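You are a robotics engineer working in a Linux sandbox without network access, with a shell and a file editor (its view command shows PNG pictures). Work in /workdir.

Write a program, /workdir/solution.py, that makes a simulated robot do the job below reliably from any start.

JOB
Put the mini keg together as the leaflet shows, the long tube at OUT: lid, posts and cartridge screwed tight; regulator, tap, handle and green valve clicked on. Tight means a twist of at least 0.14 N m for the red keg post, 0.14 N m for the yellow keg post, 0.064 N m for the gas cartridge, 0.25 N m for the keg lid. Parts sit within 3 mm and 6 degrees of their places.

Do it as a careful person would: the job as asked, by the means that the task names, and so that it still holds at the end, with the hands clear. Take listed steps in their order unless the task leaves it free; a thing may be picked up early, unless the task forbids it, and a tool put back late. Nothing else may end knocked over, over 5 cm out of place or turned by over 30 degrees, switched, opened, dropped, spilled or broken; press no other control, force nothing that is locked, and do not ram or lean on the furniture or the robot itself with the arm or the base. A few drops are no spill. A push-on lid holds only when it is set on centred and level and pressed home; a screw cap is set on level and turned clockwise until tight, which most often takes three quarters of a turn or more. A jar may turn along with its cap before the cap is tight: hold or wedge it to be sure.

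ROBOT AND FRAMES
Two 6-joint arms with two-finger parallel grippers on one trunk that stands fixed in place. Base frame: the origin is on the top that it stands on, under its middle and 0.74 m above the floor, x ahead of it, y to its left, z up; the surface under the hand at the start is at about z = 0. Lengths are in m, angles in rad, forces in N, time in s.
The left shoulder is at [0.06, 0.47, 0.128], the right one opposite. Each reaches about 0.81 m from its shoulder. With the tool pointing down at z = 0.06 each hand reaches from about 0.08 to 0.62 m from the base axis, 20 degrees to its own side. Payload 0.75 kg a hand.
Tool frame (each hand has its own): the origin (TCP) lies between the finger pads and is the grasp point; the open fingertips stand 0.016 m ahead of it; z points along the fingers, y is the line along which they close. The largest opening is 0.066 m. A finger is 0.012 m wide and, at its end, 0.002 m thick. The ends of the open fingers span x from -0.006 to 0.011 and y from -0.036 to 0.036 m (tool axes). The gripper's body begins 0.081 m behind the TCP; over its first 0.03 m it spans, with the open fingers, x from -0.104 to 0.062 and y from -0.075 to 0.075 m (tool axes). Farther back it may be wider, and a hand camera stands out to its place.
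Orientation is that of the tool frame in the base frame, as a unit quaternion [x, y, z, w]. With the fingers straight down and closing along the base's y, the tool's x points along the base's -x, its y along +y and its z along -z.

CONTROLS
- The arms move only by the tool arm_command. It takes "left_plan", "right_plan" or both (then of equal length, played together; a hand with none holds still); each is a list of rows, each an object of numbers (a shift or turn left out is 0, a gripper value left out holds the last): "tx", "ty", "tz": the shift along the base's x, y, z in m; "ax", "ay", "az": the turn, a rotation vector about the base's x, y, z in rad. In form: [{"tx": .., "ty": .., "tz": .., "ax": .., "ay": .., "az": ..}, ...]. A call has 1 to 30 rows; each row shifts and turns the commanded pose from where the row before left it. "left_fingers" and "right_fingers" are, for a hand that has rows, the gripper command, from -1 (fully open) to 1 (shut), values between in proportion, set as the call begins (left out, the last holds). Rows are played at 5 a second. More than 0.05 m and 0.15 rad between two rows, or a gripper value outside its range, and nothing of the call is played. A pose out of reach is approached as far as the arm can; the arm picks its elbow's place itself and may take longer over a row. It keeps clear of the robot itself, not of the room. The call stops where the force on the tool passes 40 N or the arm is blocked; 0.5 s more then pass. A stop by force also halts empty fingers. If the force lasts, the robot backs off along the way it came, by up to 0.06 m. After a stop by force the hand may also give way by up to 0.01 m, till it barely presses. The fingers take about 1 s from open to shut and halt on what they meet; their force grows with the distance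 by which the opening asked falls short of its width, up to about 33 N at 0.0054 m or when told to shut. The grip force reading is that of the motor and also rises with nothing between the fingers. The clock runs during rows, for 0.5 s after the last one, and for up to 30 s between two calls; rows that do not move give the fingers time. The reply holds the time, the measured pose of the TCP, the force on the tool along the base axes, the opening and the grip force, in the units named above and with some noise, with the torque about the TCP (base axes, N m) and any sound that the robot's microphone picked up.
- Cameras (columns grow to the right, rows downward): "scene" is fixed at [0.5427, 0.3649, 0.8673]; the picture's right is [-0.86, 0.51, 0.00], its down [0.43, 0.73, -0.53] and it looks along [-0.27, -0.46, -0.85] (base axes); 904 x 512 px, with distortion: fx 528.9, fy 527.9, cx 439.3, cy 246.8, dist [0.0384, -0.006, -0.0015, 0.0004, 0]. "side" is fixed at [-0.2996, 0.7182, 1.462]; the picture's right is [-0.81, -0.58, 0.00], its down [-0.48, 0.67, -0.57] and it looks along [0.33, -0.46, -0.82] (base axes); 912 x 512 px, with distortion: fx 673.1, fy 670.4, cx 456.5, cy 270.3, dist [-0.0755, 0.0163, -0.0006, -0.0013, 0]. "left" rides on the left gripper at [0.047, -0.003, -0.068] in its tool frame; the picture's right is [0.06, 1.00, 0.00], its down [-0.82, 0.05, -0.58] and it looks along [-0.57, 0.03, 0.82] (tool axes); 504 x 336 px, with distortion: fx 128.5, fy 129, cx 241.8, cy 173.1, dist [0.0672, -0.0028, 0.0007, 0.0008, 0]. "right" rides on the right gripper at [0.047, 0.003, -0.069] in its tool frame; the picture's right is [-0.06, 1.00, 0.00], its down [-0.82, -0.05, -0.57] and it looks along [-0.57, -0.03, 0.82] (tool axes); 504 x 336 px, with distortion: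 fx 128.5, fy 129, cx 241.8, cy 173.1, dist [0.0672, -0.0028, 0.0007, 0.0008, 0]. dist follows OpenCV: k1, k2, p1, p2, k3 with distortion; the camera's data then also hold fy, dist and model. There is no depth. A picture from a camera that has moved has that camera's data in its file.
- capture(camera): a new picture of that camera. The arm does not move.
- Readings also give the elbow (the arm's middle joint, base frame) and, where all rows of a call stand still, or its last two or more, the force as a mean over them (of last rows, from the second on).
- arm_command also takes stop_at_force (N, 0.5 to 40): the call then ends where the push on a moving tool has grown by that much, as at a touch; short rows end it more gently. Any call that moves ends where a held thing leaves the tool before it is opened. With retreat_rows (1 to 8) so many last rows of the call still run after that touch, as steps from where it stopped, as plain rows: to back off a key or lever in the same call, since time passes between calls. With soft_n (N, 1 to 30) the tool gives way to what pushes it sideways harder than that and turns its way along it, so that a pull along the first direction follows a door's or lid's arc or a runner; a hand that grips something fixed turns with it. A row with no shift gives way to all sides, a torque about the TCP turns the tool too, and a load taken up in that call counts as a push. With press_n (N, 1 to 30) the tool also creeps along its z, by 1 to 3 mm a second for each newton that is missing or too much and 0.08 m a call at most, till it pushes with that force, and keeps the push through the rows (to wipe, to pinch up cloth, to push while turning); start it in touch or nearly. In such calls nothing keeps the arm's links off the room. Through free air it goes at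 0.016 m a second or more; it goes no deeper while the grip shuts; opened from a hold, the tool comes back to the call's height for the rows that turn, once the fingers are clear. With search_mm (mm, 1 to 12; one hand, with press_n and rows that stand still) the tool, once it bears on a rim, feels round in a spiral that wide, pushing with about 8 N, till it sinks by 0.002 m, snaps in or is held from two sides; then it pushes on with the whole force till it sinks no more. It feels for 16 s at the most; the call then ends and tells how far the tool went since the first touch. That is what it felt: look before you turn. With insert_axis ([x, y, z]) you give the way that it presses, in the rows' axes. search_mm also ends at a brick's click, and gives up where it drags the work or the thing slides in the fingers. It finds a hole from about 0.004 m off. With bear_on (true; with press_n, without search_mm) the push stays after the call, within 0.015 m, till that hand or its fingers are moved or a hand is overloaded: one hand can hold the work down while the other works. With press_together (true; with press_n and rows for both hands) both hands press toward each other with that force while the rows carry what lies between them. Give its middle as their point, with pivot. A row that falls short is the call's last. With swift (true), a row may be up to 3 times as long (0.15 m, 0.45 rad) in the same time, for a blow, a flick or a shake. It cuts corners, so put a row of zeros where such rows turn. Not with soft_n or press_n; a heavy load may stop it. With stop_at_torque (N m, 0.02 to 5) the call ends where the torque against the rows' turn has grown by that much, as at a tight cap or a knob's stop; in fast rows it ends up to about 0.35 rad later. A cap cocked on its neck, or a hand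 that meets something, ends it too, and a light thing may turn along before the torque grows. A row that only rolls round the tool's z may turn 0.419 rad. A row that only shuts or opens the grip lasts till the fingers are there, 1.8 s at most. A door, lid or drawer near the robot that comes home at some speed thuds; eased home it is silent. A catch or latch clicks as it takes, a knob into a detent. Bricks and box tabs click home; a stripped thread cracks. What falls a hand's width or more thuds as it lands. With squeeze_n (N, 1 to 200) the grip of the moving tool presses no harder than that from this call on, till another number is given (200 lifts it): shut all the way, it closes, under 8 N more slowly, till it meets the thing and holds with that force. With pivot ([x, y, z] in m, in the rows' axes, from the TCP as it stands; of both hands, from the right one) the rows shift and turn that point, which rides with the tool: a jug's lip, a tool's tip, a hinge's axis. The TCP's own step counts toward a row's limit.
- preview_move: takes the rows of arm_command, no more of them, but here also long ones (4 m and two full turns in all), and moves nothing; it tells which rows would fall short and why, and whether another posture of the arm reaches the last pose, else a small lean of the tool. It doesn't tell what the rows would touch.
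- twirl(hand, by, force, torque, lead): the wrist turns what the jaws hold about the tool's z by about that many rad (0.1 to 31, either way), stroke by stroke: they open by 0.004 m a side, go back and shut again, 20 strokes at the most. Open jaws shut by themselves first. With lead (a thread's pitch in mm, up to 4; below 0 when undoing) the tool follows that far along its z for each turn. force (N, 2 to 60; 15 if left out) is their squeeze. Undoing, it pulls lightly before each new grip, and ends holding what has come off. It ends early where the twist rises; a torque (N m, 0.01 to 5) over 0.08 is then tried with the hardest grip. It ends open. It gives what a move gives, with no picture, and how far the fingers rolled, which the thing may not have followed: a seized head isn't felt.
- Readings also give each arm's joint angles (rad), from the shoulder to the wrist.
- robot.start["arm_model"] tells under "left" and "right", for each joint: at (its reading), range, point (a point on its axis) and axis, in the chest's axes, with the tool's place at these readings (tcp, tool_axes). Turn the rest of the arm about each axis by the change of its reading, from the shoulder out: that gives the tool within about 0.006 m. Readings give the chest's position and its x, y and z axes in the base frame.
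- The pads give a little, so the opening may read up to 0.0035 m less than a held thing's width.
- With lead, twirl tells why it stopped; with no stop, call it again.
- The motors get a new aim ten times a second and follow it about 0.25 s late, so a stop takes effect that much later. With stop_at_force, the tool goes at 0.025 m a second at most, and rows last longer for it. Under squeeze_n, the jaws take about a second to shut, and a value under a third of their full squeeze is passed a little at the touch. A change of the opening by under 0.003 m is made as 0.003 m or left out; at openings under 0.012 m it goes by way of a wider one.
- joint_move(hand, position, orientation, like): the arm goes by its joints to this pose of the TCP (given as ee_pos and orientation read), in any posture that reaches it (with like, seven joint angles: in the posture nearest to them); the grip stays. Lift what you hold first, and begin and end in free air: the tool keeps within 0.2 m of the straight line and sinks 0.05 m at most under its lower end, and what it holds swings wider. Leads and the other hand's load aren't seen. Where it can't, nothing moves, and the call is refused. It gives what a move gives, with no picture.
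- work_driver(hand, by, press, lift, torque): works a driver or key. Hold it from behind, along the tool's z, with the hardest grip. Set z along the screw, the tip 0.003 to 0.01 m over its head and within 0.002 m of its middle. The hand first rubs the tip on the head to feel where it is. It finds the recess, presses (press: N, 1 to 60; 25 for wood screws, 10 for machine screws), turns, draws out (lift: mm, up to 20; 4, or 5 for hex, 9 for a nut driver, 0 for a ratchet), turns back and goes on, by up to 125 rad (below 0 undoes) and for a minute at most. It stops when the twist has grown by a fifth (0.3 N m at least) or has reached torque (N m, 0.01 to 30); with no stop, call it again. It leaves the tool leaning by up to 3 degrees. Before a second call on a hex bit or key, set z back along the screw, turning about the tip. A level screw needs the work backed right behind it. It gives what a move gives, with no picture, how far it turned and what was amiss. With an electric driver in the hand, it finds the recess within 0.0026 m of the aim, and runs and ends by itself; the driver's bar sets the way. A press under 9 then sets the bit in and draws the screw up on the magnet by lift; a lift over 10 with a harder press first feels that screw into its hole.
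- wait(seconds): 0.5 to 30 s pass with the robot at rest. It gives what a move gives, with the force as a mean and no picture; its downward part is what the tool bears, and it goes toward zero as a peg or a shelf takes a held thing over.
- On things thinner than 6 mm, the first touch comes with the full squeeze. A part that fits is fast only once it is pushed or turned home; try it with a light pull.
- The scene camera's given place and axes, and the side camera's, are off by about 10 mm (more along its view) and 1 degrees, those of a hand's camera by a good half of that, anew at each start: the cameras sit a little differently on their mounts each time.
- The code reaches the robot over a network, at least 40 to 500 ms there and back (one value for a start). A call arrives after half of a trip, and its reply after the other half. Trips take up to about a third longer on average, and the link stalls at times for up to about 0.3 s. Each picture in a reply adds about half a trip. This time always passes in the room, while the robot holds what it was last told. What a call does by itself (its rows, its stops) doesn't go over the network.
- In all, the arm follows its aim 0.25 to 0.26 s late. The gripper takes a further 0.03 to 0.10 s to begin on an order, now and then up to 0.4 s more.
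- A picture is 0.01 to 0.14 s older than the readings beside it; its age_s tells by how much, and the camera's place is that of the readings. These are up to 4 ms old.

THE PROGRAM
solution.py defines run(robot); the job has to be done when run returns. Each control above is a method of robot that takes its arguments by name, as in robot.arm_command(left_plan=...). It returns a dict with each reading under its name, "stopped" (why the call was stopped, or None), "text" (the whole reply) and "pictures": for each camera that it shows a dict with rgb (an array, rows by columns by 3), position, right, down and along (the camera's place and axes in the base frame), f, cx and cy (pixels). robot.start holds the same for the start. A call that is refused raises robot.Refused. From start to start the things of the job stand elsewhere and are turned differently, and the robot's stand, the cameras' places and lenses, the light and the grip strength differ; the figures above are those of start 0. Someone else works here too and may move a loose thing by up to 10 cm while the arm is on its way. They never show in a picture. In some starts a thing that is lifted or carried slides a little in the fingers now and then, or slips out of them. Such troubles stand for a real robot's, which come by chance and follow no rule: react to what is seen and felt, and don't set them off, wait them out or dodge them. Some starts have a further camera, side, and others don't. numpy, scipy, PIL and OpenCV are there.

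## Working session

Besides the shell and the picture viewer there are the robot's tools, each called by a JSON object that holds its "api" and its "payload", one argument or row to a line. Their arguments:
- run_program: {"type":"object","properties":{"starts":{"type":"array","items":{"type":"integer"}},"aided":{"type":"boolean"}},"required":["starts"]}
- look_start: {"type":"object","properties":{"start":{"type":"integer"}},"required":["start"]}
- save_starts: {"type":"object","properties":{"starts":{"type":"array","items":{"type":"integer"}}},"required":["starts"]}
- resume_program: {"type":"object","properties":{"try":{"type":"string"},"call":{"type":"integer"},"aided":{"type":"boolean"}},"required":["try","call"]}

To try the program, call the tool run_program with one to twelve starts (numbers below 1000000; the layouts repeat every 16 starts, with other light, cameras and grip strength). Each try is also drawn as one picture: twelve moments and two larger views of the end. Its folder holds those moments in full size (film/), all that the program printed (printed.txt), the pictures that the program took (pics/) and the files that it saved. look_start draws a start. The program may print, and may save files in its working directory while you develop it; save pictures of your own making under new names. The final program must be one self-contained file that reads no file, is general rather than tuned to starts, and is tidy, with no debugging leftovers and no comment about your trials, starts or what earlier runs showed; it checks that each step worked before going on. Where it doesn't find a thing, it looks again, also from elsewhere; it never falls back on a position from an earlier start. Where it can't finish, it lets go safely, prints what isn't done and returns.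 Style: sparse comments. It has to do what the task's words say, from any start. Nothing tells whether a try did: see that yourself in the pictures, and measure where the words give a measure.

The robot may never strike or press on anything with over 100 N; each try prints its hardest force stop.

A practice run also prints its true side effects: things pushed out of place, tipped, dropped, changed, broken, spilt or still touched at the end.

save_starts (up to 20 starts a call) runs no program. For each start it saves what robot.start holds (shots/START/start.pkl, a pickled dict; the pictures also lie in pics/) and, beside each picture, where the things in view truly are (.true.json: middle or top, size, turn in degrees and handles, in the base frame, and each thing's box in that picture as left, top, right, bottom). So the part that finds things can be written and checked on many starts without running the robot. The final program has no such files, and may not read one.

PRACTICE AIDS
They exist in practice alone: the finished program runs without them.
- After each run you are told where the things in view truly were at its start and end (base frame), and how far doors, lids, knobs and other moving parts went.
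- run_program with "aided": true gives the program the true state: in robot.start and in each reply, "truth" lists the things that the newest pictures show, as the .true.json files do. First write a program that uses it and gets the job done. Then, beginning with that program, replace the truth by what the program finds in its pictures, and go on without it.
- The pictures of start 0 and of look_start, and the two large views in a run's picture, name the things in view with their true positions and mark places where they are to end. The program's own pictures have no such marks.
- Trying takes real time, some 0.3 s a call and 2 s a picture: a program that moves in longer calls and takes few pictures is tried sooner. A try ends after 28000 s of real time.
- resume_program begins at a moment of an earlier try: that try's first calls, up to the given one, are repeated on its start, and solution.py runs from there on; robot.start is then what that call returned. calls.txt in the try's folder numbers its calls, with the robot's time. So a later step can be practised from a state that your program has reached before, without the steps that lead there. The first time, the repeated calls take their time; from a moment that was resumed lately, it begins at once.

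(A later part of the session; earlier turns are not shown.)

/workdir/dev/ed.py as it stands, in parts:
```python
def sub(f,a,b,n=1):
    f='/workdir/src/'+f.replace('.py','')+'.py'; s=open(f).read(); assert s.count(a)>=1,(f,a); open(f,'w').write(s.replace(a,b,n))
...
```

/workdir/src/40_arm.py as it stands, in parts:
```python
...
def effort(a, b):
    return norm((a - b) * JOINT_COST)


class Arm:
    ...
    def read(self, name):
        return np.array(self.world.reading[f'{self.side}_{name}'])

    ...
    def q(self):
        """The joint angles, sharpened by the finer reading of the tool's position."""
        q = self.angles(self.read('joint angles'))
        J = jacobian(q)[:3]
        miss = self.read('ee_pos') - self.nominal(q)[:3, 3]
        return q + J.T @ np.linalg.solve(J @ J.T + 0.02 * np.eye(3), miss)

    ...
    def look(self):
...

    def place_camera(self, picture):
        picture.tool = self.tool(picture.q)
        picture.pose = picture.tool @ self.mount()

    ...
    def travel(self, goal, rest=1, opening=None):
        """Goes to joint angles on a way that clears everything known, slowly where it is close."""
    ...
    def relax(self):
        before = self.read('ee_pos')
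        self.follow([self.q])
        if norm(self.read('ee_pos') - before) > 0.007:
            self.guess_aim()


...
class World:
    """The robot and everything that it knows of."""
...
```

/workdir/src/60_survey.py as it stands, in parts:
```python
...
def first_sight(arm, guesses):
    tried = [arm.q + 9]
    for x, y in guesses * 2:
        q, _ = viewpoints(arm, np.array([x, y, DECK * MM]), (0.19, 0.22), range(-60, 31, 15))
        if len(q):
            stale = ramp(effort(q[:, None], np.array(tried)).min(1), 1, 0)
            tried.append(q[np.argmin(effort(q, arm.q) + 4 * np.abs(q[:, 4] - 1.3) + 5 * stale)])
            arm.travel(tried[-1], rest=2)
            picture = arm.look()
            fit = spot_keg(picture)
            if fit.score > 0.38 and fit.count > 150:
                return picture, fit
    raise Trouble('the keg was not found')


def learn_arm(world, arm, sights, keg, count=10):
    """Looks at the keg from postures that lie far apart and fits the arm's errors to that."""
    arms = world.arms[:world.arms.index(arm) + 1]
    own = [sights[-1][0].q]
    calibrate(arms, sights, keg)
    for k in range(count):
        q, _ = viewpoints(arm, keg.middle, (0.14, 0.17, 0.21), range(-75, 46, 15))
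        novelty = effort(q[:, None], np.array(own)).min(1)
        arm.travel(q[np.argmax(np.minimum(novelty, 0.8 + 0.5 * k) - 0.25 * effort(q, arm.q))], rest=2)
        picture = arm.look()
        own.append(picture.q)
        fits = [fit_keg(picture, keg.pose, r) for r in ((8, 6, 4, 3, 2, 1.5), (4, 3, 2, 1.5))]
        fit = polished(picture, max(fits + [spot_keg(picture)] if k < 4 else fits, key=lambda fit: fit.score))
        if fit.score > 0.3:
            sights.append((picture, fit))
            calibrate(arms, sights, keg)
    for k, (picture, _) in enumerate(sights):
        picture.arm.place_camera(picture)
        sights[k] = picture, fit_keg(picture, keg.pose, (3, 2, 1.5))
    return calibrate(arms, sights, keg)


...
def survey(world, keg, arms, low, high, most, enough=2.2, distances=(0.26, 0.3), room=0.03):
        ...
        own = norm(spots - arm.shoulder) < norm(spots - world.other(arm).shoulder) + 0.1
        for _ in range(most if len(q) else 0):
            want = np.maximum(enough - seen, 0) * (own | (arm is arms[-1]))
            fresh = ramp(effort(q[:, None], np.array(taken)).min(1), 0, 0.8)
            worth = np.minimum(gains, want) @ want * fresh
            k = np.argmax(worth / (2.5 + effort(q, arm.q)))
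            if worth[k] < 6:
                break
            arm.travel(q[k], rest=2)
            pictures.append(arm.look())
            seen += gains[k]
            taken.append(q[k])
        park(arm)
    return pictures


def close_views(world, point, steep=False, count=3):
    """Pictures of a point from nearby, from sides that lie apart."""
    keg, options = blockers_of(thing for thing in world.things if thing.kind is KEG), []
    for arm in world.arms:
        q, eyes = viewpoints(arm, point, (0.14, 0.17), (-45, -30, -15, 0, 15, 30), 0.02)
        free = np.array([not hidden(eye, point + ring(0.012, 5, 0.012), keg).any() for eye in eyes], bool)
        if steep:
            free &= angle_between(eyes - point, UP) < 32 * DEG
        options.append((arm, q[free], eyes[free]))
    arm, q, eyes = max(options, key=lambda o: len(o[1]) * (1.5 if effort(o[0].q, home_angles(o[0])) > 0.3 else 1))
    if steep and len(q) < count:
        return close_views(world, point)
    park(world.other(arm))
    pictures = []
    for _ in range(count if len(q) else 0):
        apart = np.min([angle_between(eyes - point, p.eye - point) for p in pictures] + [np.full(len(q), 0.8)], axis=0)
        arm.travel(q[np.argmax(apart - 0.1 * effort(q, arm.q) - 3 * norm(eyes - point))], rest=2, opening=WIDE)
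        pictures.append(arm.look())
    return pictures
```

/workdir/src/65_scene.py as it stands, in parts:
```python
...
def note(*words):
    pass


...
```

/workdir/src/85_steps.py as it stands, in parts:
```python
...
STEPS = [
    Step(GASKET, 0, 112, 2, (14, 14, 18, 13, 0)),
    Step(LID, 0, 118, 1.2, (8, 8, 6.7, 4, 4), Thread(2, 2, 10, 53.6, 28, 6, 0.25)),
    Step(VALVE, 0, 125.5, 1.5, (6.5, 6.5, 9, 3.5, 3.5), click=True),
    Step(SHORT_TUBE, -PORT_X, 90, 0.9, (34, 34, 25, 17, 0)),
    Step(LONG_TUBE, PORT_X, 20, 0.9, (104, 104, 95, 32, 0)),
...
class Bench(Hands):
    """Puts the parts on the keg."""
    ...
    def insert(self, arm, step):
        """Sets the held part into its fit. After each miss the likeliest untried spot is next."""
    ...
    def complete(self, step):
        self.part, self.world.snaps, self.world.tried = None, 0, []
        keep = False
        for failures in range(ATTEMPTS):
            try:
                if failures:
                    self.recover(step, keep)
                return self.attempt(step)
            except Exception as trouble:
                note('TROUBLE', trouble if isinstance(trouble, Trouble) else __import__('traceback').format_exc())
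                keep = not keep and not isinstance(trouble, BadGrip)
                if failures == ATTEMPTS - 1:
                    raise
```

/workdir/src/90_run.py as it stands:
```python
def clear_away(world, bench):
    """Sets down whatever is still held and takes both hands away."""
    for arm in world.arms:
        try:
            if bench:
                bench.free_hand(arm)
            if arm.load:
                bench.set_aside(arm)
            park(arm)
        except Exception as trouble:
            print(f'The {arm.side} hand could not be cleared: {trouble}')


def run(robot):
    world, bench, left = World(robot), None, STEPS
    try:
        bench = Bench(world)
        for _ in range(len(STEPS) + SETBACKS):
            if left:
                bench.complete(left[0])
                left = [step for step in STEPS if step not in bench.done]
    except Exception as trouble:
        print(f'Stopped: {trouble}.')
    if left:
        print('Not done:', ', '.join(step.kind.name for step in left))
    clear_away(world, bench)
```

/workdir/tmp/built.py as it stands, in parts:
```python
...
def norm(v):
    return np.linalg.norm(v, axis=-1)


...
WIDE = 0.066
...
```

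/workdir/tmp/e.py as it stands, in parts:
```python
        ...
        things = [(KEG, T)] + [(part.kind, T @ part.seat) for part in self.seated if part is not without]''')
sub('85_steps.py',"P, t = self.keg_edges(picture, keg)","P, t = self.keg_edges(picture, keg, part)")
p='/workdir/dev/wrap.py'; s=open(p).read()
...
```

```bash
cd /workdir; cat src/20_hand.py src/50_find.py src/55_parts.py
```

```text
# ---------------------------------------------------------------- the robot's shape

UPPER_ARM, FOREARM, HAND = np.array([0.05955, 0., 0.3]), 0.3, 0.1997
TOOL = np.array([[0., 0., 1.], [0., 1., 0.], [-1., 0., 0.]])
JOINT_LOW = np.array([-1.2, -1.3, 0.42, -2.9, 0.28, -2.93])
JOINT_HIGH = np.array([1.2, 1.1, 2.75, 2.9, 2.05, 2.93])
WIDE = 0.066
TIP = np.array([3., 0., 16.]) * MM

# One finger in tool axes (mm), y counted from its own tip: edges in sight, then cross-sections
# (z, least and most x, least and most y).
FINGER_EDGES = [((-1.28, 0.21, 16.), (7.23, 0.22, 16.), 5),
                ((8.24, 1.46, 16.34), (18.85, 25., -37.54), 14),
                ((-26.39, 6.92, -52.23), (-1.53, 0.2, 16.01), 16),
                ((18.35, 7.22, -52.42), (10.09, 6.05, -43.53), 4),
                ((-19.58, 8.04, -72.), (-19.17, 7.86, -60.), 4)]
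FINGER_CUTS = np.array([(16, -3, 9.3, 0.2, 2), (10, -4, 9.3, 0.8, 4.6), (-37.5, -21, 19, 5.4, 25), (-43, -23, 24.5, 6, 27),
                        (-52, -27, 24.5, 7, 28), (-58, -24, 22, 7.5, 28), (-81, -20, 18.5, 8, 28)])
# Balls (x, y, z, radius in mm) that cover the rail, the motor and both camera housings.
BODY_BALLS = np.array(
    [(0, y, -95, 18) for y in range(-60, 61, 20)] + [(0, 0, z, 36) for z in (-125, -160, -195)]
    + [(50, 0, -76, 15), (46, 0, -94, 13), (28, 0, -104, 14), (-45, 0, -135, 20)]
    + [(x, y, z, 18) for x, z in ((-74, -102), (-92, -104), (-92, -128)) for y in (-10, 10)]) * MM


def finger_corners(heights):
    z = np.array(heights, float)
    x0, x1, y0, y1 = (np.interp(-z, -FINGER_CUTS[:, 0], c) for c in FINGER_CUTS.T[1:])
    return np.vstack([np.stack([x, y, z], 1) for x in (x0, (x0 + x1) / 2, x1) for y in (y0, y1)]) * MM


def both_fingers(points, opening):
    one = points + [0, opening / 2, 0]
    return np.vstack([one, one * [1, -1, 1]])


def hand_balls(opening):
    points = both_fingers(finger_corners((16, 10, 2, -8, -20, -37, -52, -70)), opening)
    return np.vstack([np.c_[points, np.zeros(len(points))], BODY_BALLS])


def hand_hulls(opening):
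    """What the hand hides from another camera."""
    fingers = [half for heights in ((16, 10, -37.5), (-37.5, -43, -52, -81))
               for half in np.split(both_fingers(finger_corners(heights), opening), 2)]
    boxes = [((-16, 16), (-76, 76), (-110, -80)), ((-36, 62), (-30, 30), (-200, -81)), ((36, 64), (-15, 15), (-90, -62))]
    return [Hull(points, 1 * MM) for points in fingers + [grid(*box) * MM for box in boxes]]


def finger_edges(opening):
    P = np.vstack([np.linspace(a, b, n + 2)[1:-1] for a, b, n in FINGER_EDGES]) * MM
    t = np.vstack([np.tile(unit(np.subtract(b, a)), (n, 1)) for a, b, n in FINGER_EDGES])
    return both_fingers(P, opening), np.vstack([t, t * [-1, 1, -1]])


def mask_fingers(picture, tool, opening):
    picture.free[:] = 1
    for heights in (np.linspace(16, -52, 18), np.linspace(-37, -72, 12)):
        for points in np.split(both_fingers(finger_corners(heights), opening), 2):
            uv = picture.project(carry(tool, points)).round().astype(np.int32)
            cv2.fillConvexPoly(picture.free, cv2.convexHull(uv), 0)
    picture.free = cv2.erode(picture.free, np.ones((5, 5), np.uint8))


def find_mount(picture, mount, opening):
    """Where the camera truly sits on the hand, from where it sees the fingers."""
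    P, t = finger_edges(opening)

    def edges(picture, T):
        keep = picture.shows(picture.project(carry(T, P)))
        return carry(T, P[keep]), t[keep] @ T[:3, :3].T

    picture.pose = mount
    steps = grid(span(12, 2), span(12, 2), span(20, 2)) * MM @ mount[:3, :3].T
    fits = [Fit([picture], edges, T, TIP, np.repeat([5 * MM, 0.015], 3), (6, 4, 3, 2, 1.5), sign=-1)
            for T in likeliest([picture], edges, np.eye(4), frame(p=steps), sign=-1)]
    best = max(fits, key=lambda fit: fit.score)
    return inverse(best.pose) @ mount, best.score


def chain(q):
    """Tool frame, elbow and wrist, seen from the shoulder."""
    upper = turn(Z, q[..., 0]) @ turn(Y, q[..., 1])
    fore = upper @ turn(Y, q[..., 2] - np.pi / 2)
    hand = fore @ turn(X, q[..., 3]) @ turn(Y, q[..., 4]) @ turn(X, q[..., 5])
    elbow = upper @ UPPER_ARM
    wrist = elbow + fore[..., 0] * FOREARM
    return frame(hand @ TOOL, wrist + hand[..., 0] * HAND), elbow, wrist


def unchain(T):
    """Joint angles for tool frames seen from the shoulder; nan where out of reach."""
    w = T[..., :3, 3] - T[..., :3, 2] * HAND
    upper, bend, d = norm(UPPER_ARM), np.arctan2(UPPER_ARM[0], UPPER_ARM[2]), norm(w)
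    with np.errstate(invalid='ignore'):
        lift = np.arccos((upper ** 2 + d * d - FOREARM ** 2) / (2 * upper * d))
        fold = np.arccos((upper ** 2 + FOREARM ** 2 - d * d) / (2 * upper * FOREARM))
    waist = np.arctan2(w[..., 1], w[..., 0])
    shoulder = np.arctan2(norm(w[..., :2]), w[..., 2]) - lift - bend
    elbow = np.pi - fold + bend
    fore = turn(Z, waist) @ turn(Y, shoulder + elbow - np.pi / 2)
    M = np.swapaxes(fore, -1, -2) @ T[..., :3, :3] @ TOOL.T
    return np.stack([waist, shoulder, elbow, np.arctan2(M[..., 1, 0], -M[..., 2, 0]),
                     np.arccos(np.clip(M[..., 0, 0], -1, 1)),
                     np.arctan2(M[..., 0, 1], M[..., 0, 2])], -1)


def jacobian(q, point=np.zeros(3)):
    """How a point of the tool shifts, and how the tool turns, with each joint."""
    T, *moved = chain(q + np.vstack([np.zeros(6), 1e-5 * np.eye(6)]))[0]
    return np.array([difference(T, M, carry(T, point)) for M in moved]).T / 1e-5


def weight_moments(q):
    """The arm's own weight as a moment on the shoulder and on the elbow (N m)."""
    T, elbow, wrist = chain(q)
    out = turn(Z, q[..., 0])[..., 0]
    e, w, z = ((v * out).sum(-1) for v in (elbow, wrist, T[..., :3, 2]))
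    on_elbow = 14.4 * (w - e) + 0.67 * z
    return np.stack([on_elbow + 25.2 * e, on_elbow], -1)


def tool_frame(point, heading, tilt=0.):
    """The tool at a point with its camera's side facing heading; tilt leans the hand that way."""
    return frame(turn(Z, heading) @ turn(Y, tilt) @ np.diag([1., -1., -1.]), point)
# ---------------------------------------------------------------- finding things

WORK_LOW, WORK_HIGH = np.array([0.04, -0.58]), np.array([0.63, 0.335])
GAZE = unit(np.array([-0.27, 0., 1.]))


def peaks(score, count, apart):
    """Indices of the highest places of a map that lie apart by so many cells."""
    score, found = score.copy(), []
    for _ in range(count):
        i, j = np.unravel_index(score.argmax(), score.shape)
        found.append((i, j))
        score[max(i - apart, 0):i + apart + 1, max(j - apart, 0):j + apart + 1] = -np.inf
    return found


def disc_mean(image, inner, outer):
    r = norm(grid(span(outer, 1), span(outer, 1))).reshape(2 * round(outer) + 1, -1)
    kernel = ((r >= inner) & (r <= outer)).astype(np.float32)
    return cv2.filter2D(image.astype(np.float32), -1, kernel / kernel.sum())


def streaks(image, length):
    """Per cell: how much a map stands out along a thin bar of so many cells, at the bar's best yaw."""
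    side = span(length / 2 + 5, 1)
    cells, scores = grid(side, side, [0]).reshape(len(side), -1, 3), []
    for yaw in np.arange(0, np.pi, 2 / length):
        along, across, _ = np.moveaxis(np.abs(cells @ turn(Z, yaw)), -1, 0)
        gap = np.hypot(np.maximum(along - length / 2 + 1, 0), across)
        on, off = ramp(gap, 1.5, 0.5), (gap > 2.5) & (gap < 5)
        scores.append(cv2.filter2D(image.astype(np.float32), -1, on / on.sum() - off / off.sum()))
    return np.max(scores, axis=0)


def edges_of(kind, blockers=()):
    return lambda picture, T: edge_points(picture, kind.bodies, T, blockers)


def rim_of_keg(picture, T, spacing):
    return edge_points(picture, KEG.bodies[:1], T, spacing=spacing)


def fit_keg(picture, T, reaches):
    return Fit([picture], edges_of(KEG), T, KEG.middle, np.repeat([0.01, 0.06], 3), reaches)


def polished(picture, fit):
    """A poor fit of the keg may have caught the wrong rim, so it is tried again from nearby."""
    for step in np.random.default_rng(0).normal(size=(30, 6)) * [4 * MM, 4 * MM, 6 * MM, 0.05, 0.05, 0.03]:
        if fit.score < 0.5:
            other = fit_keg(picture, nudged(fit.pose, step, fit.about), (6, 4, 3, 2, 1.5))
            fit = other if other.score > fit.score else fit
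    return fit


def spot_keg(picture):
    """The keg in a picture whose camera may be some degrees off: by its deck, neck and labels."""
    xs, ys = np.arange(0.05, 0.65, 0.003), np.arange(-0.5, 0.35, 0.003)
    cells = np.c_[grid(xs, ys), np.full(len(xs) * len(ys), DECK * MM)].reshape(len(xs), -1, 3)
    uv = picture.project(cells)
    light, red, yellow = np.moveaxis(sample(picture.tint(), uv), -1, 0)
    grey = ramp(red + yellow, -0.2, -0.4) * ramp(light, -0.8, -0.3) * picture.shows(uv)
    hole = np.clip(disc_mean(light, 9, 14) - disc_mean(light, 0, 3.5), 0, 1.2)
    score = disc_mean(grey, 9, 24) - disc_mean(grey, 32, 38) + hole * picture.shows(uv) * 0.6
    yaws, scales = grid(np.arange(72) * 5 * DEG, np.arange(0.85, 1.2, 0.05)).T
    marks = np.vstack([(ring(4, 5) + LABEL * [side, 1, 0]) for side in (-1, 1)]
                      + [ring(1.5, 5) + [side * PORT_X, 0, 0] for side in (-1, 1)]) * MM
    fits = []
    for cell in peaks(score, 3, 12):
        spots = cells[cell] + carry(spin(yaws), marks) * scales[:, None, None]
        seen = sample(picture.tint(), picture.project(spots)).reshape(-1, 4, 5, 3).mean(2)
        match = (np.minimum(seen[:, 0, 1], 0.3) * 3 + np.minimum(seen[:, 1, 2] - seen[:, 1, 1], 0.3)
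                 - seen[:, 2:, 0].mean(1) * 0.5)
        k = match.argmax()
        for scale, yaw in grid(scales[k] * np.array([0.94, 1, 1.06]), yaws[k] + np.array([-3, 3]) * DEG):
            deck = picture.eye + (cells[cell] - picture.eye) / scale
            fits.append(fit_keg(picture, frame(turn(Z, yaw), deck - KEG.middle), (8, 6, 4, 3, 2)))
    best = max(fits, key=lambda fit: fit.score)
    fits = [fit_keg(picture, best.pose, (reach, 3, 2, 1.5)) for reach in (3, 6, 9)]
    return polished(picture, max(fits, key=lambda fit: fit.score))


def calibrate(arms, sights, keg):
    """Fits the arms' errors and the keg's place to (picture, fit) pairs of the keg."""
    doubt = np.r_[0.012, 0.02, 0.02, 0.05, 0.04, 0.07, 0.002, 0.002, [1.5 * MM] * 3,
                  [0.25 * MM] * 3, [0.003] * 3]
    doubt = np.r_[0.1, 0.1, 1., np.tile(doubt, len(arms))]
    seen = np.array([inverse(picture.pose) @ fit.alone for picture, fit in sights])
    angles = np.array([picture.q for picture, _ in sights])
    owner = np.array([arms.index(picture.arm) for picture, _ in sights])
    slack = np.diag(np.repeat([0.3 * MM, 0.003], 3) ** 2)
    roots = np.array([np.linalg.cholesky(np.linalg.inv(np.linalg.inv(fit.H + np.eye(6)) + slack)).T
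                      for _, fit in sights])
    start = keg.pose

    def placed(x):
        return shift(x[0], x[1]) @ start @ spin(x[2])

    def misses(x):
        T, out = placed(x), np.zeros((len(sights), 6))
        for k, arm in enumerate(arms):
            errors, own = x[3 + 17 * k:20 + 17 * k], np.flatnonzero(owner == k)
            for i, S in zip(own, arm.tool(angles[own], errors) @ arm.mount(errors) @ seen[own]):
                out[i] = roots[i] @ difference(T, S, carry(T, KEG.middle))
        return out

    x = np.concatenate([np.zeros(3)] + [arm.errors for arm in arms])
    for _ in range(8):
        miss = misses(x)
        weight = np.repeat(1 / np.sqrt(1 + (miss ** 2).sum(1) / 25), 6)
        J = np.stack([(misses(x + 1e-4 * d) - miss).ravel() / 1e-4 for d in np.diag(doubt)], 1)
        x = x - doubt * np.linalg.solve(J.T @ (J * weight[:, None]) + np.eye(len(x)),
                                        J.T @ (weight * miss.ravel()) + x / doubt)
    for k, arm in enumerate(arms):
        arm.errors = x[3 + 17 * k:20 + 17 * k]
    keg.pose = placed(x)
    return norm(misses(x))


def viewpoints(arm, point, distances, tilts, room=0.03, headings=18):
    """Joint angles and camera places from which the hand's camera looks at a point."""
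    heading, tilt, distance = grid(np.arange(headings) * 2 * np.pi / headings, np.array(tilts) * DEG, distances).T
    T = tool_frame(np.zeros(3), heading, tilt)
    eyes = point - T[:, :3, :3] @ GAZE * distance[:, None]
    T[:, :3, 3] = eyes - T[:, :3, :3] @ arm.mount()[:3, 3]
    q = arm.solve(T)
    keep = arm.reaches(q, 0.05)
    q, eyes = q[keep], eyes[keep]
    keep = arm.room(q, ignore=[arm.world.other(arm)]) > room if len(q) else []
    return q[keep], eyes[keep]
# ---------------------------------------------------------------- telling the parts apart

CELL = 0.0025
VIEW_SLACK = (0.4 * MM, 0.003)


def likeness(colour, picture, uv):
    """How well pixels fit a material, from 0 to 1. A mirror shows the wood, but darker."""
    if colour == 'rough':
        return 0.65 * sample(picture.roughness(), uv)
    if colour == 'glint':
        return 1.4 * likeness('steel', picture, uv)
    light, red, yellow = np.moveaxis(sample(picture.tint(), uv), -1, 0)
    warm, hue = red + yellow, red - 0.6 * yellow
    limits = {
        'steel': [(warm, -0.12, -0.35), (np.abs(hue), 0.25, 0.12), (light, -1.1, -0.6)],
        'wood': [(np.abs(warm), 0.4, 0.25), (np.abs(hue), 0.12, 0.06), (light, -0.2, 0)],
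        'light': [(light, -0.3, 0.4)],
        'black': [(light, -0.3, -0.8), (warm, 0.05, -0.2)],
        'mirror': [(light, 0, -0.3), (np.abs(hue), 0.15, 0.08)],
        'green': [(hue, -0.15, -0.4), (red, -0.15, -0.35)],
        'yellow': [(hue, -0.08, -0.25), (red, -0.45, -0.3)],
        'gold': [(hue, -0.03, -0.15), (red, -0.4, -0.25)],
        'blue': [(warm, -0.9, -1.3)],
        'red': [(hue, 0.25, 0.45)],
        'orange': [(red, 0.08, 0.22), (hue, 0.02, 0.08), (hue, 0.55, 0.4)],
        'brown': [(hue, 0.03, 0.08), (hue, 0.35, 0.25), (light, 0.1, -0.2)]}
    return np.prod([ramp(*limit) for limit in limits[colour]], axis=0)


def colour_at(colour, T):
    """Up on the keg, steel parts only stand out by their pattern. Lying, a mirror has a bright back."""
    if colour in ('steel', 'mirror') and T[2, 3] > 0.1:
        return 'rough'
    return 'glint' if colour == 'mirror' and abs(T[2, 2]) < 0.5 else colour


def blockers_of(things):
    return [(thing.kind.bodies, thing.pose) for thing in things if thing.kind.bodies]


def best_views(pictures, point, blockers, count):
    """The nearest pictures that show a point and its surroundings."""
    around = point + ring(0.012, 5)
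    showing = [p for p in pictures if p.shows(p.project(around)).sum() > 3]
    showing.sort(key=lambda p: norm(p.eye - point))
    return list(itertools.islice((p for p in showing if hidden(p.eye, around, blockers).sum() < 2), count))


class Ground:
    """A patch of a level surface, and the pictures' views of it past the keg."""

    def __init__(self, pictures, low, high, level=0., keg=None):
        self.xs, self.ys = (np.arange(a, b, CELL) for a, b in zip(low, high))
        self.pictures, self.level, self.masks = pictures, level, []
        for picture in pictures:
            mask = picture.free.copy()
            if keg:
                uv = picture.project(carry(keg.pose, KEG.bodies[0].corners(24)))
                cv2.fillConvexPoly(mask, cv2.convexHull(uv.round().astype(np.int32)), 0)
            self.masks.append(cv2.erode(mask, np.ones((3, 3), np.uint8), borderValue=0))

    def chart(self, height, colour):
        """The mean over the pictures of the likeness to a colour, at a height above each cell."""
        cells = grid(self.xs, self.ys, [self.level + height]).reshape(len(self.xs), -1, 3)
        total = weights = 0.
        for picture, mask in zip(self.pictures, self.masks):
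            uv = picture.project(cells.astype(np.float32))
            weight = sample(mask, uv, cv2.INTER_NEAREST) / (norm(cells - picture.eye) / 0.3) ** 3
            if colour == 'rough':
                weight = weight * ramp(unit(picture.eye - cells)[..., 2], 0.6, 0.85)
            total, weights = total + weight * likeness(colour, picture, uv), weights + weight
        return total / (weights + 0.15)

    def covers(self, point):
        return self.xs[0] < point[0] < self.xs[-1] and self.ys[0] < point[1] < self.ys[-1]

    def places(self, score, count, apart):
        return [np.array([self.xs[i], self.ys[j], self.level])
                for i, j in peaks(score, count, int(apart / CELL)) if score[i, j] > 0.08]


def colour_score(kind, poses, pictures, blockers, seated=False):
    """For a stack of poses: how well the part's colours show on it, and not around it."""
    sums = np.zeros((4, len(poses)))
    for picture in pictures:
        for colour, points, normals in kind.coats:
            colour = colour if seated else colour_at(colour, poses[0])
            P, N = carry(poses, points), normals @ np.swapaxes(poses[:, :3, :3], 1, 2)
            ray = unit(P - picture.eye)
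            facing = np.maximum(-(ray * N).sum(-1), 0) / (4 if colour == 'mirror' else 1)
            seen = ~hidden(picture.eye, P[len(P) // 2], blockers + picture.hands) / norm(picture.eye - P)
            side = N - ray * (N * ray).sum(-1, keepdims=True)
            around = P + unit(side) * 0.005, (norm(side) > 0.9) * (colour != 'mirror'), 1.8 if colour == 'glint' else 0.6
            for k, (where, weight, worth) in enumerate(((P, facing, 1), around)):
                uv = picture.project(where)
                weight = weight * seen * picture.shows(uv)
                sums[2 * k] += worth * (weight * likeness(colour, picture, uv)).sum(1)
                sums[2 * k + 1] += weight.sum(1)
    return sums[0] / (sums[1] + 1) - sums[2] / (sums[3] + 1)


def levelled(kind, T):
    """The pose T, tilted into the nearest of the ways in which the part rests."""
    up, ups = T[2, :3], np.array([UP] + [rest[2, :3] for rest in kind.rests])
    if kind.round:
        ups[:, :2] = norm(ups[:, :2])[:, None] * unit(up[:2] + 1e-9)
    return T @ frame(bend(ups[(ups @ up).argmax()], up), kind.middle) @ frame(p=-kind.middle)


def fit_resting(kind, T, pictures, blockers, reaches=(3, 2, 1.5), start=None, tilt=0.004):
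    doubt = np.array([0.006, 0.006, 0.003, tilt, tilt, 0.2])
    return Fit(pictures, edges_of(kind, blockers), T, kind.middle, doubt, reaches, slack=VIEW_SLACK, start=start)


def merit(kind, fit, pictures, blockers, seated=False):
    return np.sqrt(max(colour_score(kind, fit.pose[None], pictures, blockers, seated)[0], 0) * fit.score)


def refit(part, pictures, blockers):
    """Sets a part's pose from close pictures; it may be some millimetres off.

    Returns the merit and how well the edges fit."""
    kind, T = part.kind, levelled(part.kind, part.pose)
    moves = frame(p=grid(*[span(6, 1.2)] * 3) * MM)
    fits = [fit_resting(kind, T, pictures, blockers, (4, 3, 2, 1.5))]
    fits += [fit_resting(kind, T, pictures, blockers, (2, 1.5, 1.5), start)
             for start in likeliest(pictures, edges_of(kind, blockers), T, moves)]
    fits.append(fit_resting(kind, part.pose, pictures, blockers, (4, 3, 3, 2, 1.5), tilt=0.25))
    merits = [merit(kind, fit, pictures, blockers) for fit in fits]
    merits[-1] -= 0.1
    best = fits[np.argmax(merits)]
    part.pose = best.pose
    return max(merits), best.score


class Guess(Thing):
    """A part's likeliest pose near a place, for one way of resting."""

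    def __init__(self, kind, rest, place, pictures, blockers, odds=1.):
        upright = kind.round and abs(rest[2, 2]) > 0.95
        reach = 0.004 if kind.round else 0.01
        count = 1 if upright else 96 if kind is LONG_TUBE else 24
        x, y, yaw = grid(span(reach, reach / 2), span(reach, reach / 2), np.arange(count) * 2 * np.pi / count).T
        poses = frame(p=place) @ shift(x, y) @ spin(yaw) @ rest
        views = best_views(pictures, place + UP * carry(rest, kind.skin)[:, 2].max(), blockers, 4)
        self.kind, self.pose, self.score = kind, poses[0], 0.
        if not views:
            return
        colours = colour_score(kind, poses, views[:3], blockers)
        starts = [colours.argmax(), (colours - (np.cos(yaw - yaw[colours.argmax()]) > 0)).argmax()]
        for k in starts[:1 if upright else 2] if colours.max() > 0.15 else ():
            start = poses[k]
            if place[2] > 0.1:
                moves = frame(p=grid(span(6, 1.2), span(6, 1.2), [0]) * MM)
                start = likeliest(views, edges_of(kind, blockers), start, moves, 1)[0]
            fit = fit_resting(kind, start, views, blockers, tilt=0.004 if upright else 0.03)
            score = merit(kind, fit, views, blockers) * (1 - 0.25 / len(views) ** 2) * odds
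            if score > self.score:
                self.pose, self.score = fit.pose, score


def guesses_for(kind, ground, known, count):
    blockers = blockers_of(known)
    holes = [hole for thing in known if kind in thing.kind.holds for hole in carry(thing.pose, thing.kind.holes)]
    found = [Guess(kind, np.eye(4), hole, ground.pictures, blockers) for hole in holes if ground.covers(hole)]
    charts, cells = {}, grid(ground.xs, ground.ys, [ground.level + 0.008]).reshape(len(ground.xs), -1, 3)
    free = np.min([thing.distance(cells) for thing in known], axis=0) > 0
    for rest, odds in zip(kind.rests, kind.odds):
        coats = [(colour_at(colour, shift(z=ground.level) @ rest), points) for colour, points, _ in kind.coats]
        colour, points = max((coat for coat in coats if coat[0] != 'mirror'), key=lambda coat: len(coat[1]))
        P = carry(rest, np.vstack([points for _, points in coats]) if colour == 'rough' else points)
        centre, height = P[:, :2].mean(0), round(np.percentile(P[:, 2], 75) / 0.004) * 0.004
        if (height, colour) not in charts:
            charts[height, colour] = ground.chart(height, colour)
        chart, r = charts[height, colour], norm(P[:, :2] - centre) / CELL
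        if kind in SLENDER and abs(rest[2, 2]) < 0.5:
            centre, score = np.zeros(2), streaks(chart, kind.height / CELL)
        else:
            inner, outer = (r.min(), r.max()) if kind is GASKET else (0, np.percentile(r, 70))
            score = disc_mean(chart, inner, outer) - disc_mean(chart, r.max() + 1, r.max() + 4)
        found += [Guess(kind, shift(*-centre) @ rest, place, ground.pictures, blockers, odds)
                  for place in ground.places(score * free, count + 2 * (colour in ('steel', 'rough', 'glint')), 0.015)]
    return found


def overlap(a, b):
    """Whether two things would lie in each other."""
    core = carry(a.pose, np.linspace(0.15, 0.85, 5)[:, None] * 2 * a.kind.middle)
    return a.kind is not GASKET and b.distance(core).min() < 2 * MM


def find_parts(kinds, ground, known, least=0.3):
    """The best fitting parts, as many of each kind as kinds holds, each in a place of its own."""
    wanted, found = list(kinds), []
    guesses = sum((guesses_for(kind, ground, known, 3 + kinds.count(kind)) for kind in dict.fromkeys(kinds)), [])
    for guess in sorted(guesses, key=lambda guess: -guess.score):
        others = found + [thing for thing in known if not len(thing.kind.holes)]
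        if guess.score > least and guess.kind in wanted and not any(
                overlap(guess, other) or other in found and overlap(other, guess) for other in others):
            wanted.remove(guess.kind)
            found.append(guess)
    return found


def fit_flat(kind, T, pictures, blockers, reaches=(4, 3, 2)):
    doubt = np.array([0.01, 0.01, 0.002, 0.002, 0.002, 0.1])
    return Fit(pictures, edges_of(kind, blockers), T, kind.middle, doubt, reaches, slack=VIEW_SLACK)


def find_block(kind, ground, known):
    """A wooden block, by its top, which is lighter than the table."""
    light = 0.7 * ground.chart(kind.middle[2], 'light')
    wood = ground.chart(kind.middle[2], 'wood')
    slopes, cells = np.clip(np.gradient(light), -0.05, 0.05), grid(span(36, 1), span(36, 1), [0]) * CELL
    yaws, scores = np.arange(0, 180, 3) * DEG, []
    for yaw in yaws:
        top = ramp((np.abs(cells @ turn(Z, yaw)) - kind.solids[0].half)[:, :2].max(1), CELL, -CELL).reshape(73, 73)
        edges = np.gradient(top)
        score = sum(cv2.filter2D(slope, -1, edge) for slope, edge in zip(slopes, edges)) / np.hypot(*edges).sum()
        scores.append(20 * score * cv2.filter2D(wood, -1, top / top.sum()))
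    blockers, fits = blockers_of(known), []
    for i, j in peaks(np.max(scores, axis=0), 5, 8):
        T = shift(ground.xs[i], ground.ys[j]) @ spin(yaws[np.argmax([score[i, j] for score in scores])])
        views = best_views(ground.pictures, carry(T, kind.middle), blockers, 4)
        if views and all(thing.distance(T[:3, 3] + UP * 0.005) > 0.015 for thing in known):
            for fit in (fit_flat(kind, T @ spin(yaw), views, blockers) for yaw in (0, np.pi)):
                fits.append((fit.score + max(score[i, j] for score in scores), fit.pose))
    score, pose = max(fits, key=lambda fit: fit[0], default=(0, None))
    note('block', kind.name, sorted([round(f[0], 2) for f in fits])[::-1])
    return [Thing(kind, pose)] if score > 0.6 else []


def find_other_kit(pictures):
    ground = Ground(pictures, (0.3, 0.2), (0.7, 0.6))
    blue = disc_mean(ground.chart(0.006, 'blue'), 0, 3)
    pair = np.roll(blue, 8, 0) + np.roll(blue, -8, 0) - blue
    return [Thing(OTHER_KIT, frame(p=place)) for place in ground.places(pair - 0.15, 1, 0)]


def find_leaflet(pictures, keg):
    x, y, yaw = grid(np.arange(0.38, 0.64, 0.008), np.arange(-0.26, 0.1, 0.012), span(12, 4) * DEG).T
    poses = shift(x, y) @ spin(yaw)
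    face = np.vstack([grid([0], span(200, 50), [12]), grid([0], [-198, 198], [60, 120])]) * MM
    beside = np.vstack([grid([-12], span(200, 50), [0]), grid([-5], [-235, 235], [0, 10])]) * MM
    score = 0.
    for picture in pictures:
        for points, sign in ((carry(LEAN, face), 1), (beside, -1)):
            uv = picture.project(carry(poses, points))
            white = likeness('steel', picture, uv)
            score = score + sign * ((white - 0.5) * picture.shows(uv)).sum(1)
    T = poses[score.argmax()]
    return fit_flat(LEAFLET, T, pictures, blockers_of([keg]), (8, 5, 3, 2))
```

```bash
cd /workdir; cp -r src tmp/src_063; python - <<'E'
import sys; sys.path.insert(0,'dev')
from ed import *
sub('40_arm.py',"""    def place_camera(self, picture):
""","""    def look_from(self, q, opening=None):
        \"\"\"A picture from joint angles, or from as far as the arm gets toward them.\"\"\"
        try:
            self.travel(q, 2, opening)
        except Trouble as trouble:  # dev: except Trouble:
            note('LOOK_FROM', trouble)
            self.relax()
        return self.look()

    def place_camera(self, picture):
""")
sub('60_survey.py',"""            arm.travel(tried[-1], rest=2)
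            picture = arm.look()
""","""            picture = arm.look_from(tried[-1])
""")
sub('60_survey.py',"""        arm.travel(q[np.argmax(np.minimum(novelty, 0.8 + 0.5 * k) - 0.25 * effort(q, arm.q))], rest=2)
        picture = arm.look()
        own.append(picture.q)
""","""        own.append(q[np.argmax(np.minimum(novelty, 0.8 + 0.5 * k) - 0.25 * effort(q, arm.q))])
        picture = arm.look_from(own[-1])
""")
sub('60_survey.py',"""            arm.travel(q[k], rest=2)
            pictures.append(arm.look())
            seen += gains[k]
""","""            pictures.append(arm.look_from(q[k]))
            seen += gains[k] * (effort(arm.q, q[k]) < 0.3)
""")
sub('60_survey.py',"""        arm.travel(q[np.argmax(apart - 0.1 * effort(q, arm.q) - 3 * norm(eyes - point))], rest=2, opening=WIDE)
        pictures.append(arm.look())
""","""        pictures.append(arm.look_from(q[np.argmax(apart - 0.1 * effort(q, arm.q) - 3 * norm(eyes - point))], WIDE))
""")
sub('90_run.py',"""def run(robot):
    world, bench, left = World(robot), None, STEPS
    try:
        bench = Bench(world)
""","""def set_up(world):
    \"\"\"Gets to know the arms and the scene; after a mishap it begins again.\"\"\"
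    for _ in range(2):
        try:
            return Bench(world)
        except Exception as trouble:  # dev: except Exception:
            note('SETUP', __import__('traceback').format_exc())
            clear_away(world)
            del world.things[1:]
    return Bench(world)


def run(robot):
    world, bench, left = World(robot), None, STEPS
    try:
        bench = set_up(world)
""")
sub('90_run.py',"def clear_away(world, bench):","def clear_away(world, bench=None):")
sub('85_steps.py',"""            except Exception as trouble:
                note('TROUBLE', trouble if isinstance(trouble, Trouble) else __import__('traceback').format_exc())
""","""            except Exception as trouble:
                note('TROUBLE', trouble if isinstance(trouble, Trouble) else __import__('traceback').format_exc())
""")
E
python dev/build.py tmp/built.py; cat > dev/unused.py <<'E'
import ast,sys,collections,re
s=open(sys.argv[1]).read(); t=ast.parse(s)
loads=collections.Counter(); 
for n in ast.walk(t):
    if isinstance(n,ast.Name) and isinstance(n.ctx,ast.Load): loads[n.id]+=1
    if isinstance(n,ast.Attribute) and isinstance(n.ctx,ast.Load): loads['.'+n.attr]+=1
for n in t.body:
    names=[n.name] if isinstance(n,(ast.FunctionDef,ast.ClassDef)) else [x.id for x in ast.walk(n) if isinstance(x,ast.Name) and isinstance(x.ctx,ast.Store)]
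    for x in names:
        if not loads[x]: print('global',x)
    if isinstance(n,ast.ClassDef):
        for m in n.body:
            if isinstance(m,ast.FunctionDef) and not loads['.'+m.name] and m.name[:2]!='__': print('method',n.name,m.name)
print('attrs',{n.attr for n in ast.walk(t) if isinstance(n,ast.Attribute) and isinstance(n.ctx,ast.Store) and not loads['.'+n.attr]})
for f in ast.walk(t):
    if isinstance(f,ast.FunctionDef):
        ld={x.id for x in ast.walk(f) if isinstance(x,ast.Name) and isinstance(x.ctx,ast.Load)}
        st={x.id for x in ast.walk(f) if isinstance(x,ast.Name) and isinstance(x.ctx,ast.Store)}|{a.arg for a in f.args.args}|{h.name for h in ast.walk(f) if isinstance(h,ast.ExceptHandler) and h.name}
        u=st-ld-{'_','self'}
        if u: print('local',f.name,u)
# default params never given
calls=collections.defaultdict(list)
for n in ast.walk(t):
    if isinstance(n,ast.Call): calls[getattr(n.func,'id',None) or getattr(n.func,'attr',None)].append(n)
for c in [t]+[c for c in t.body if isinstance(c,ast.ClassDef)]:
    for f in c.body:
        if isinstance(f,ast.FunctionDef) and f.args.defaults:
            args=[a.arg for a in f.args.args if a.arg!='self']; name=c.name if f.name=='__init__' else f.name
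            for a in args[len(args)-len(f.args.defaults):]:
                if not any(len(k.args)>args.index(a) or any(w.arg in(a,None) for w in k.keywords) or any(isinstance(x,ast.Starred) for x in k.args) for k in calls[name]): print('default never given',name,a)
E
python dev/unused.py tmp/built.py; awk 'length>120{print FILENAME": "FNR": "$0}' tmp/built.py
```

```text
2582 lines; over 120: [460, 489, 1376, 2107, 2238]
global wrap
method Picture on_level
global TUBE_BLOCK
global CARTRIDGE_BLOCK
global VALVE_BLOCK
global run
attrs {'spread'}
local get_ready {'miss'}
local outline {'eye'}
local hit {'eye'}
local watch {'value'}
default never given learn_arm count
default never given survey enough
default never given survey distances
default never given survey room
default never given close_views count
default never given free_spots count
default never given Solid bore
default never given Kind rests
default never given line step_turn
tmp/built.py: 460: FINGER_CUTS = np.array([(16, -3, 9.3, 0.2, 2), (10, -4, 9.3, 0.8, 4.6), (-37.5, -21, 19, 5.4, 25), (-43, -23, 24.5, 6, 27),
tmp/built.py: 489:     boxes = [((-16, 16), (-76, 76), (-110, -80)), ((-36, 62), (-30, 30), (-200, -81)), ((36, 64), (-15, 15), (-90, -62))]
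tmp/built.py: 1376:             around = P + unit(side) * 0.005, (norm(side) > 0.9) * (colour != 'mirror'), 1.8 if colour == 'glint' else 0.6
tmp/built.py: 2107:         plan.opening = min(plan.width + play_at(arm, part, pose[None] @ plan.tool, np.array([plan.width]), rise)[1], WIDE)
tmp/built.py: 2238:         worth = np.sin(angle_between(eyes - point, own - point)) / norm(eyes - point) * ramp(unit(eyes - point)[:, 2], 0, 0.3)
```

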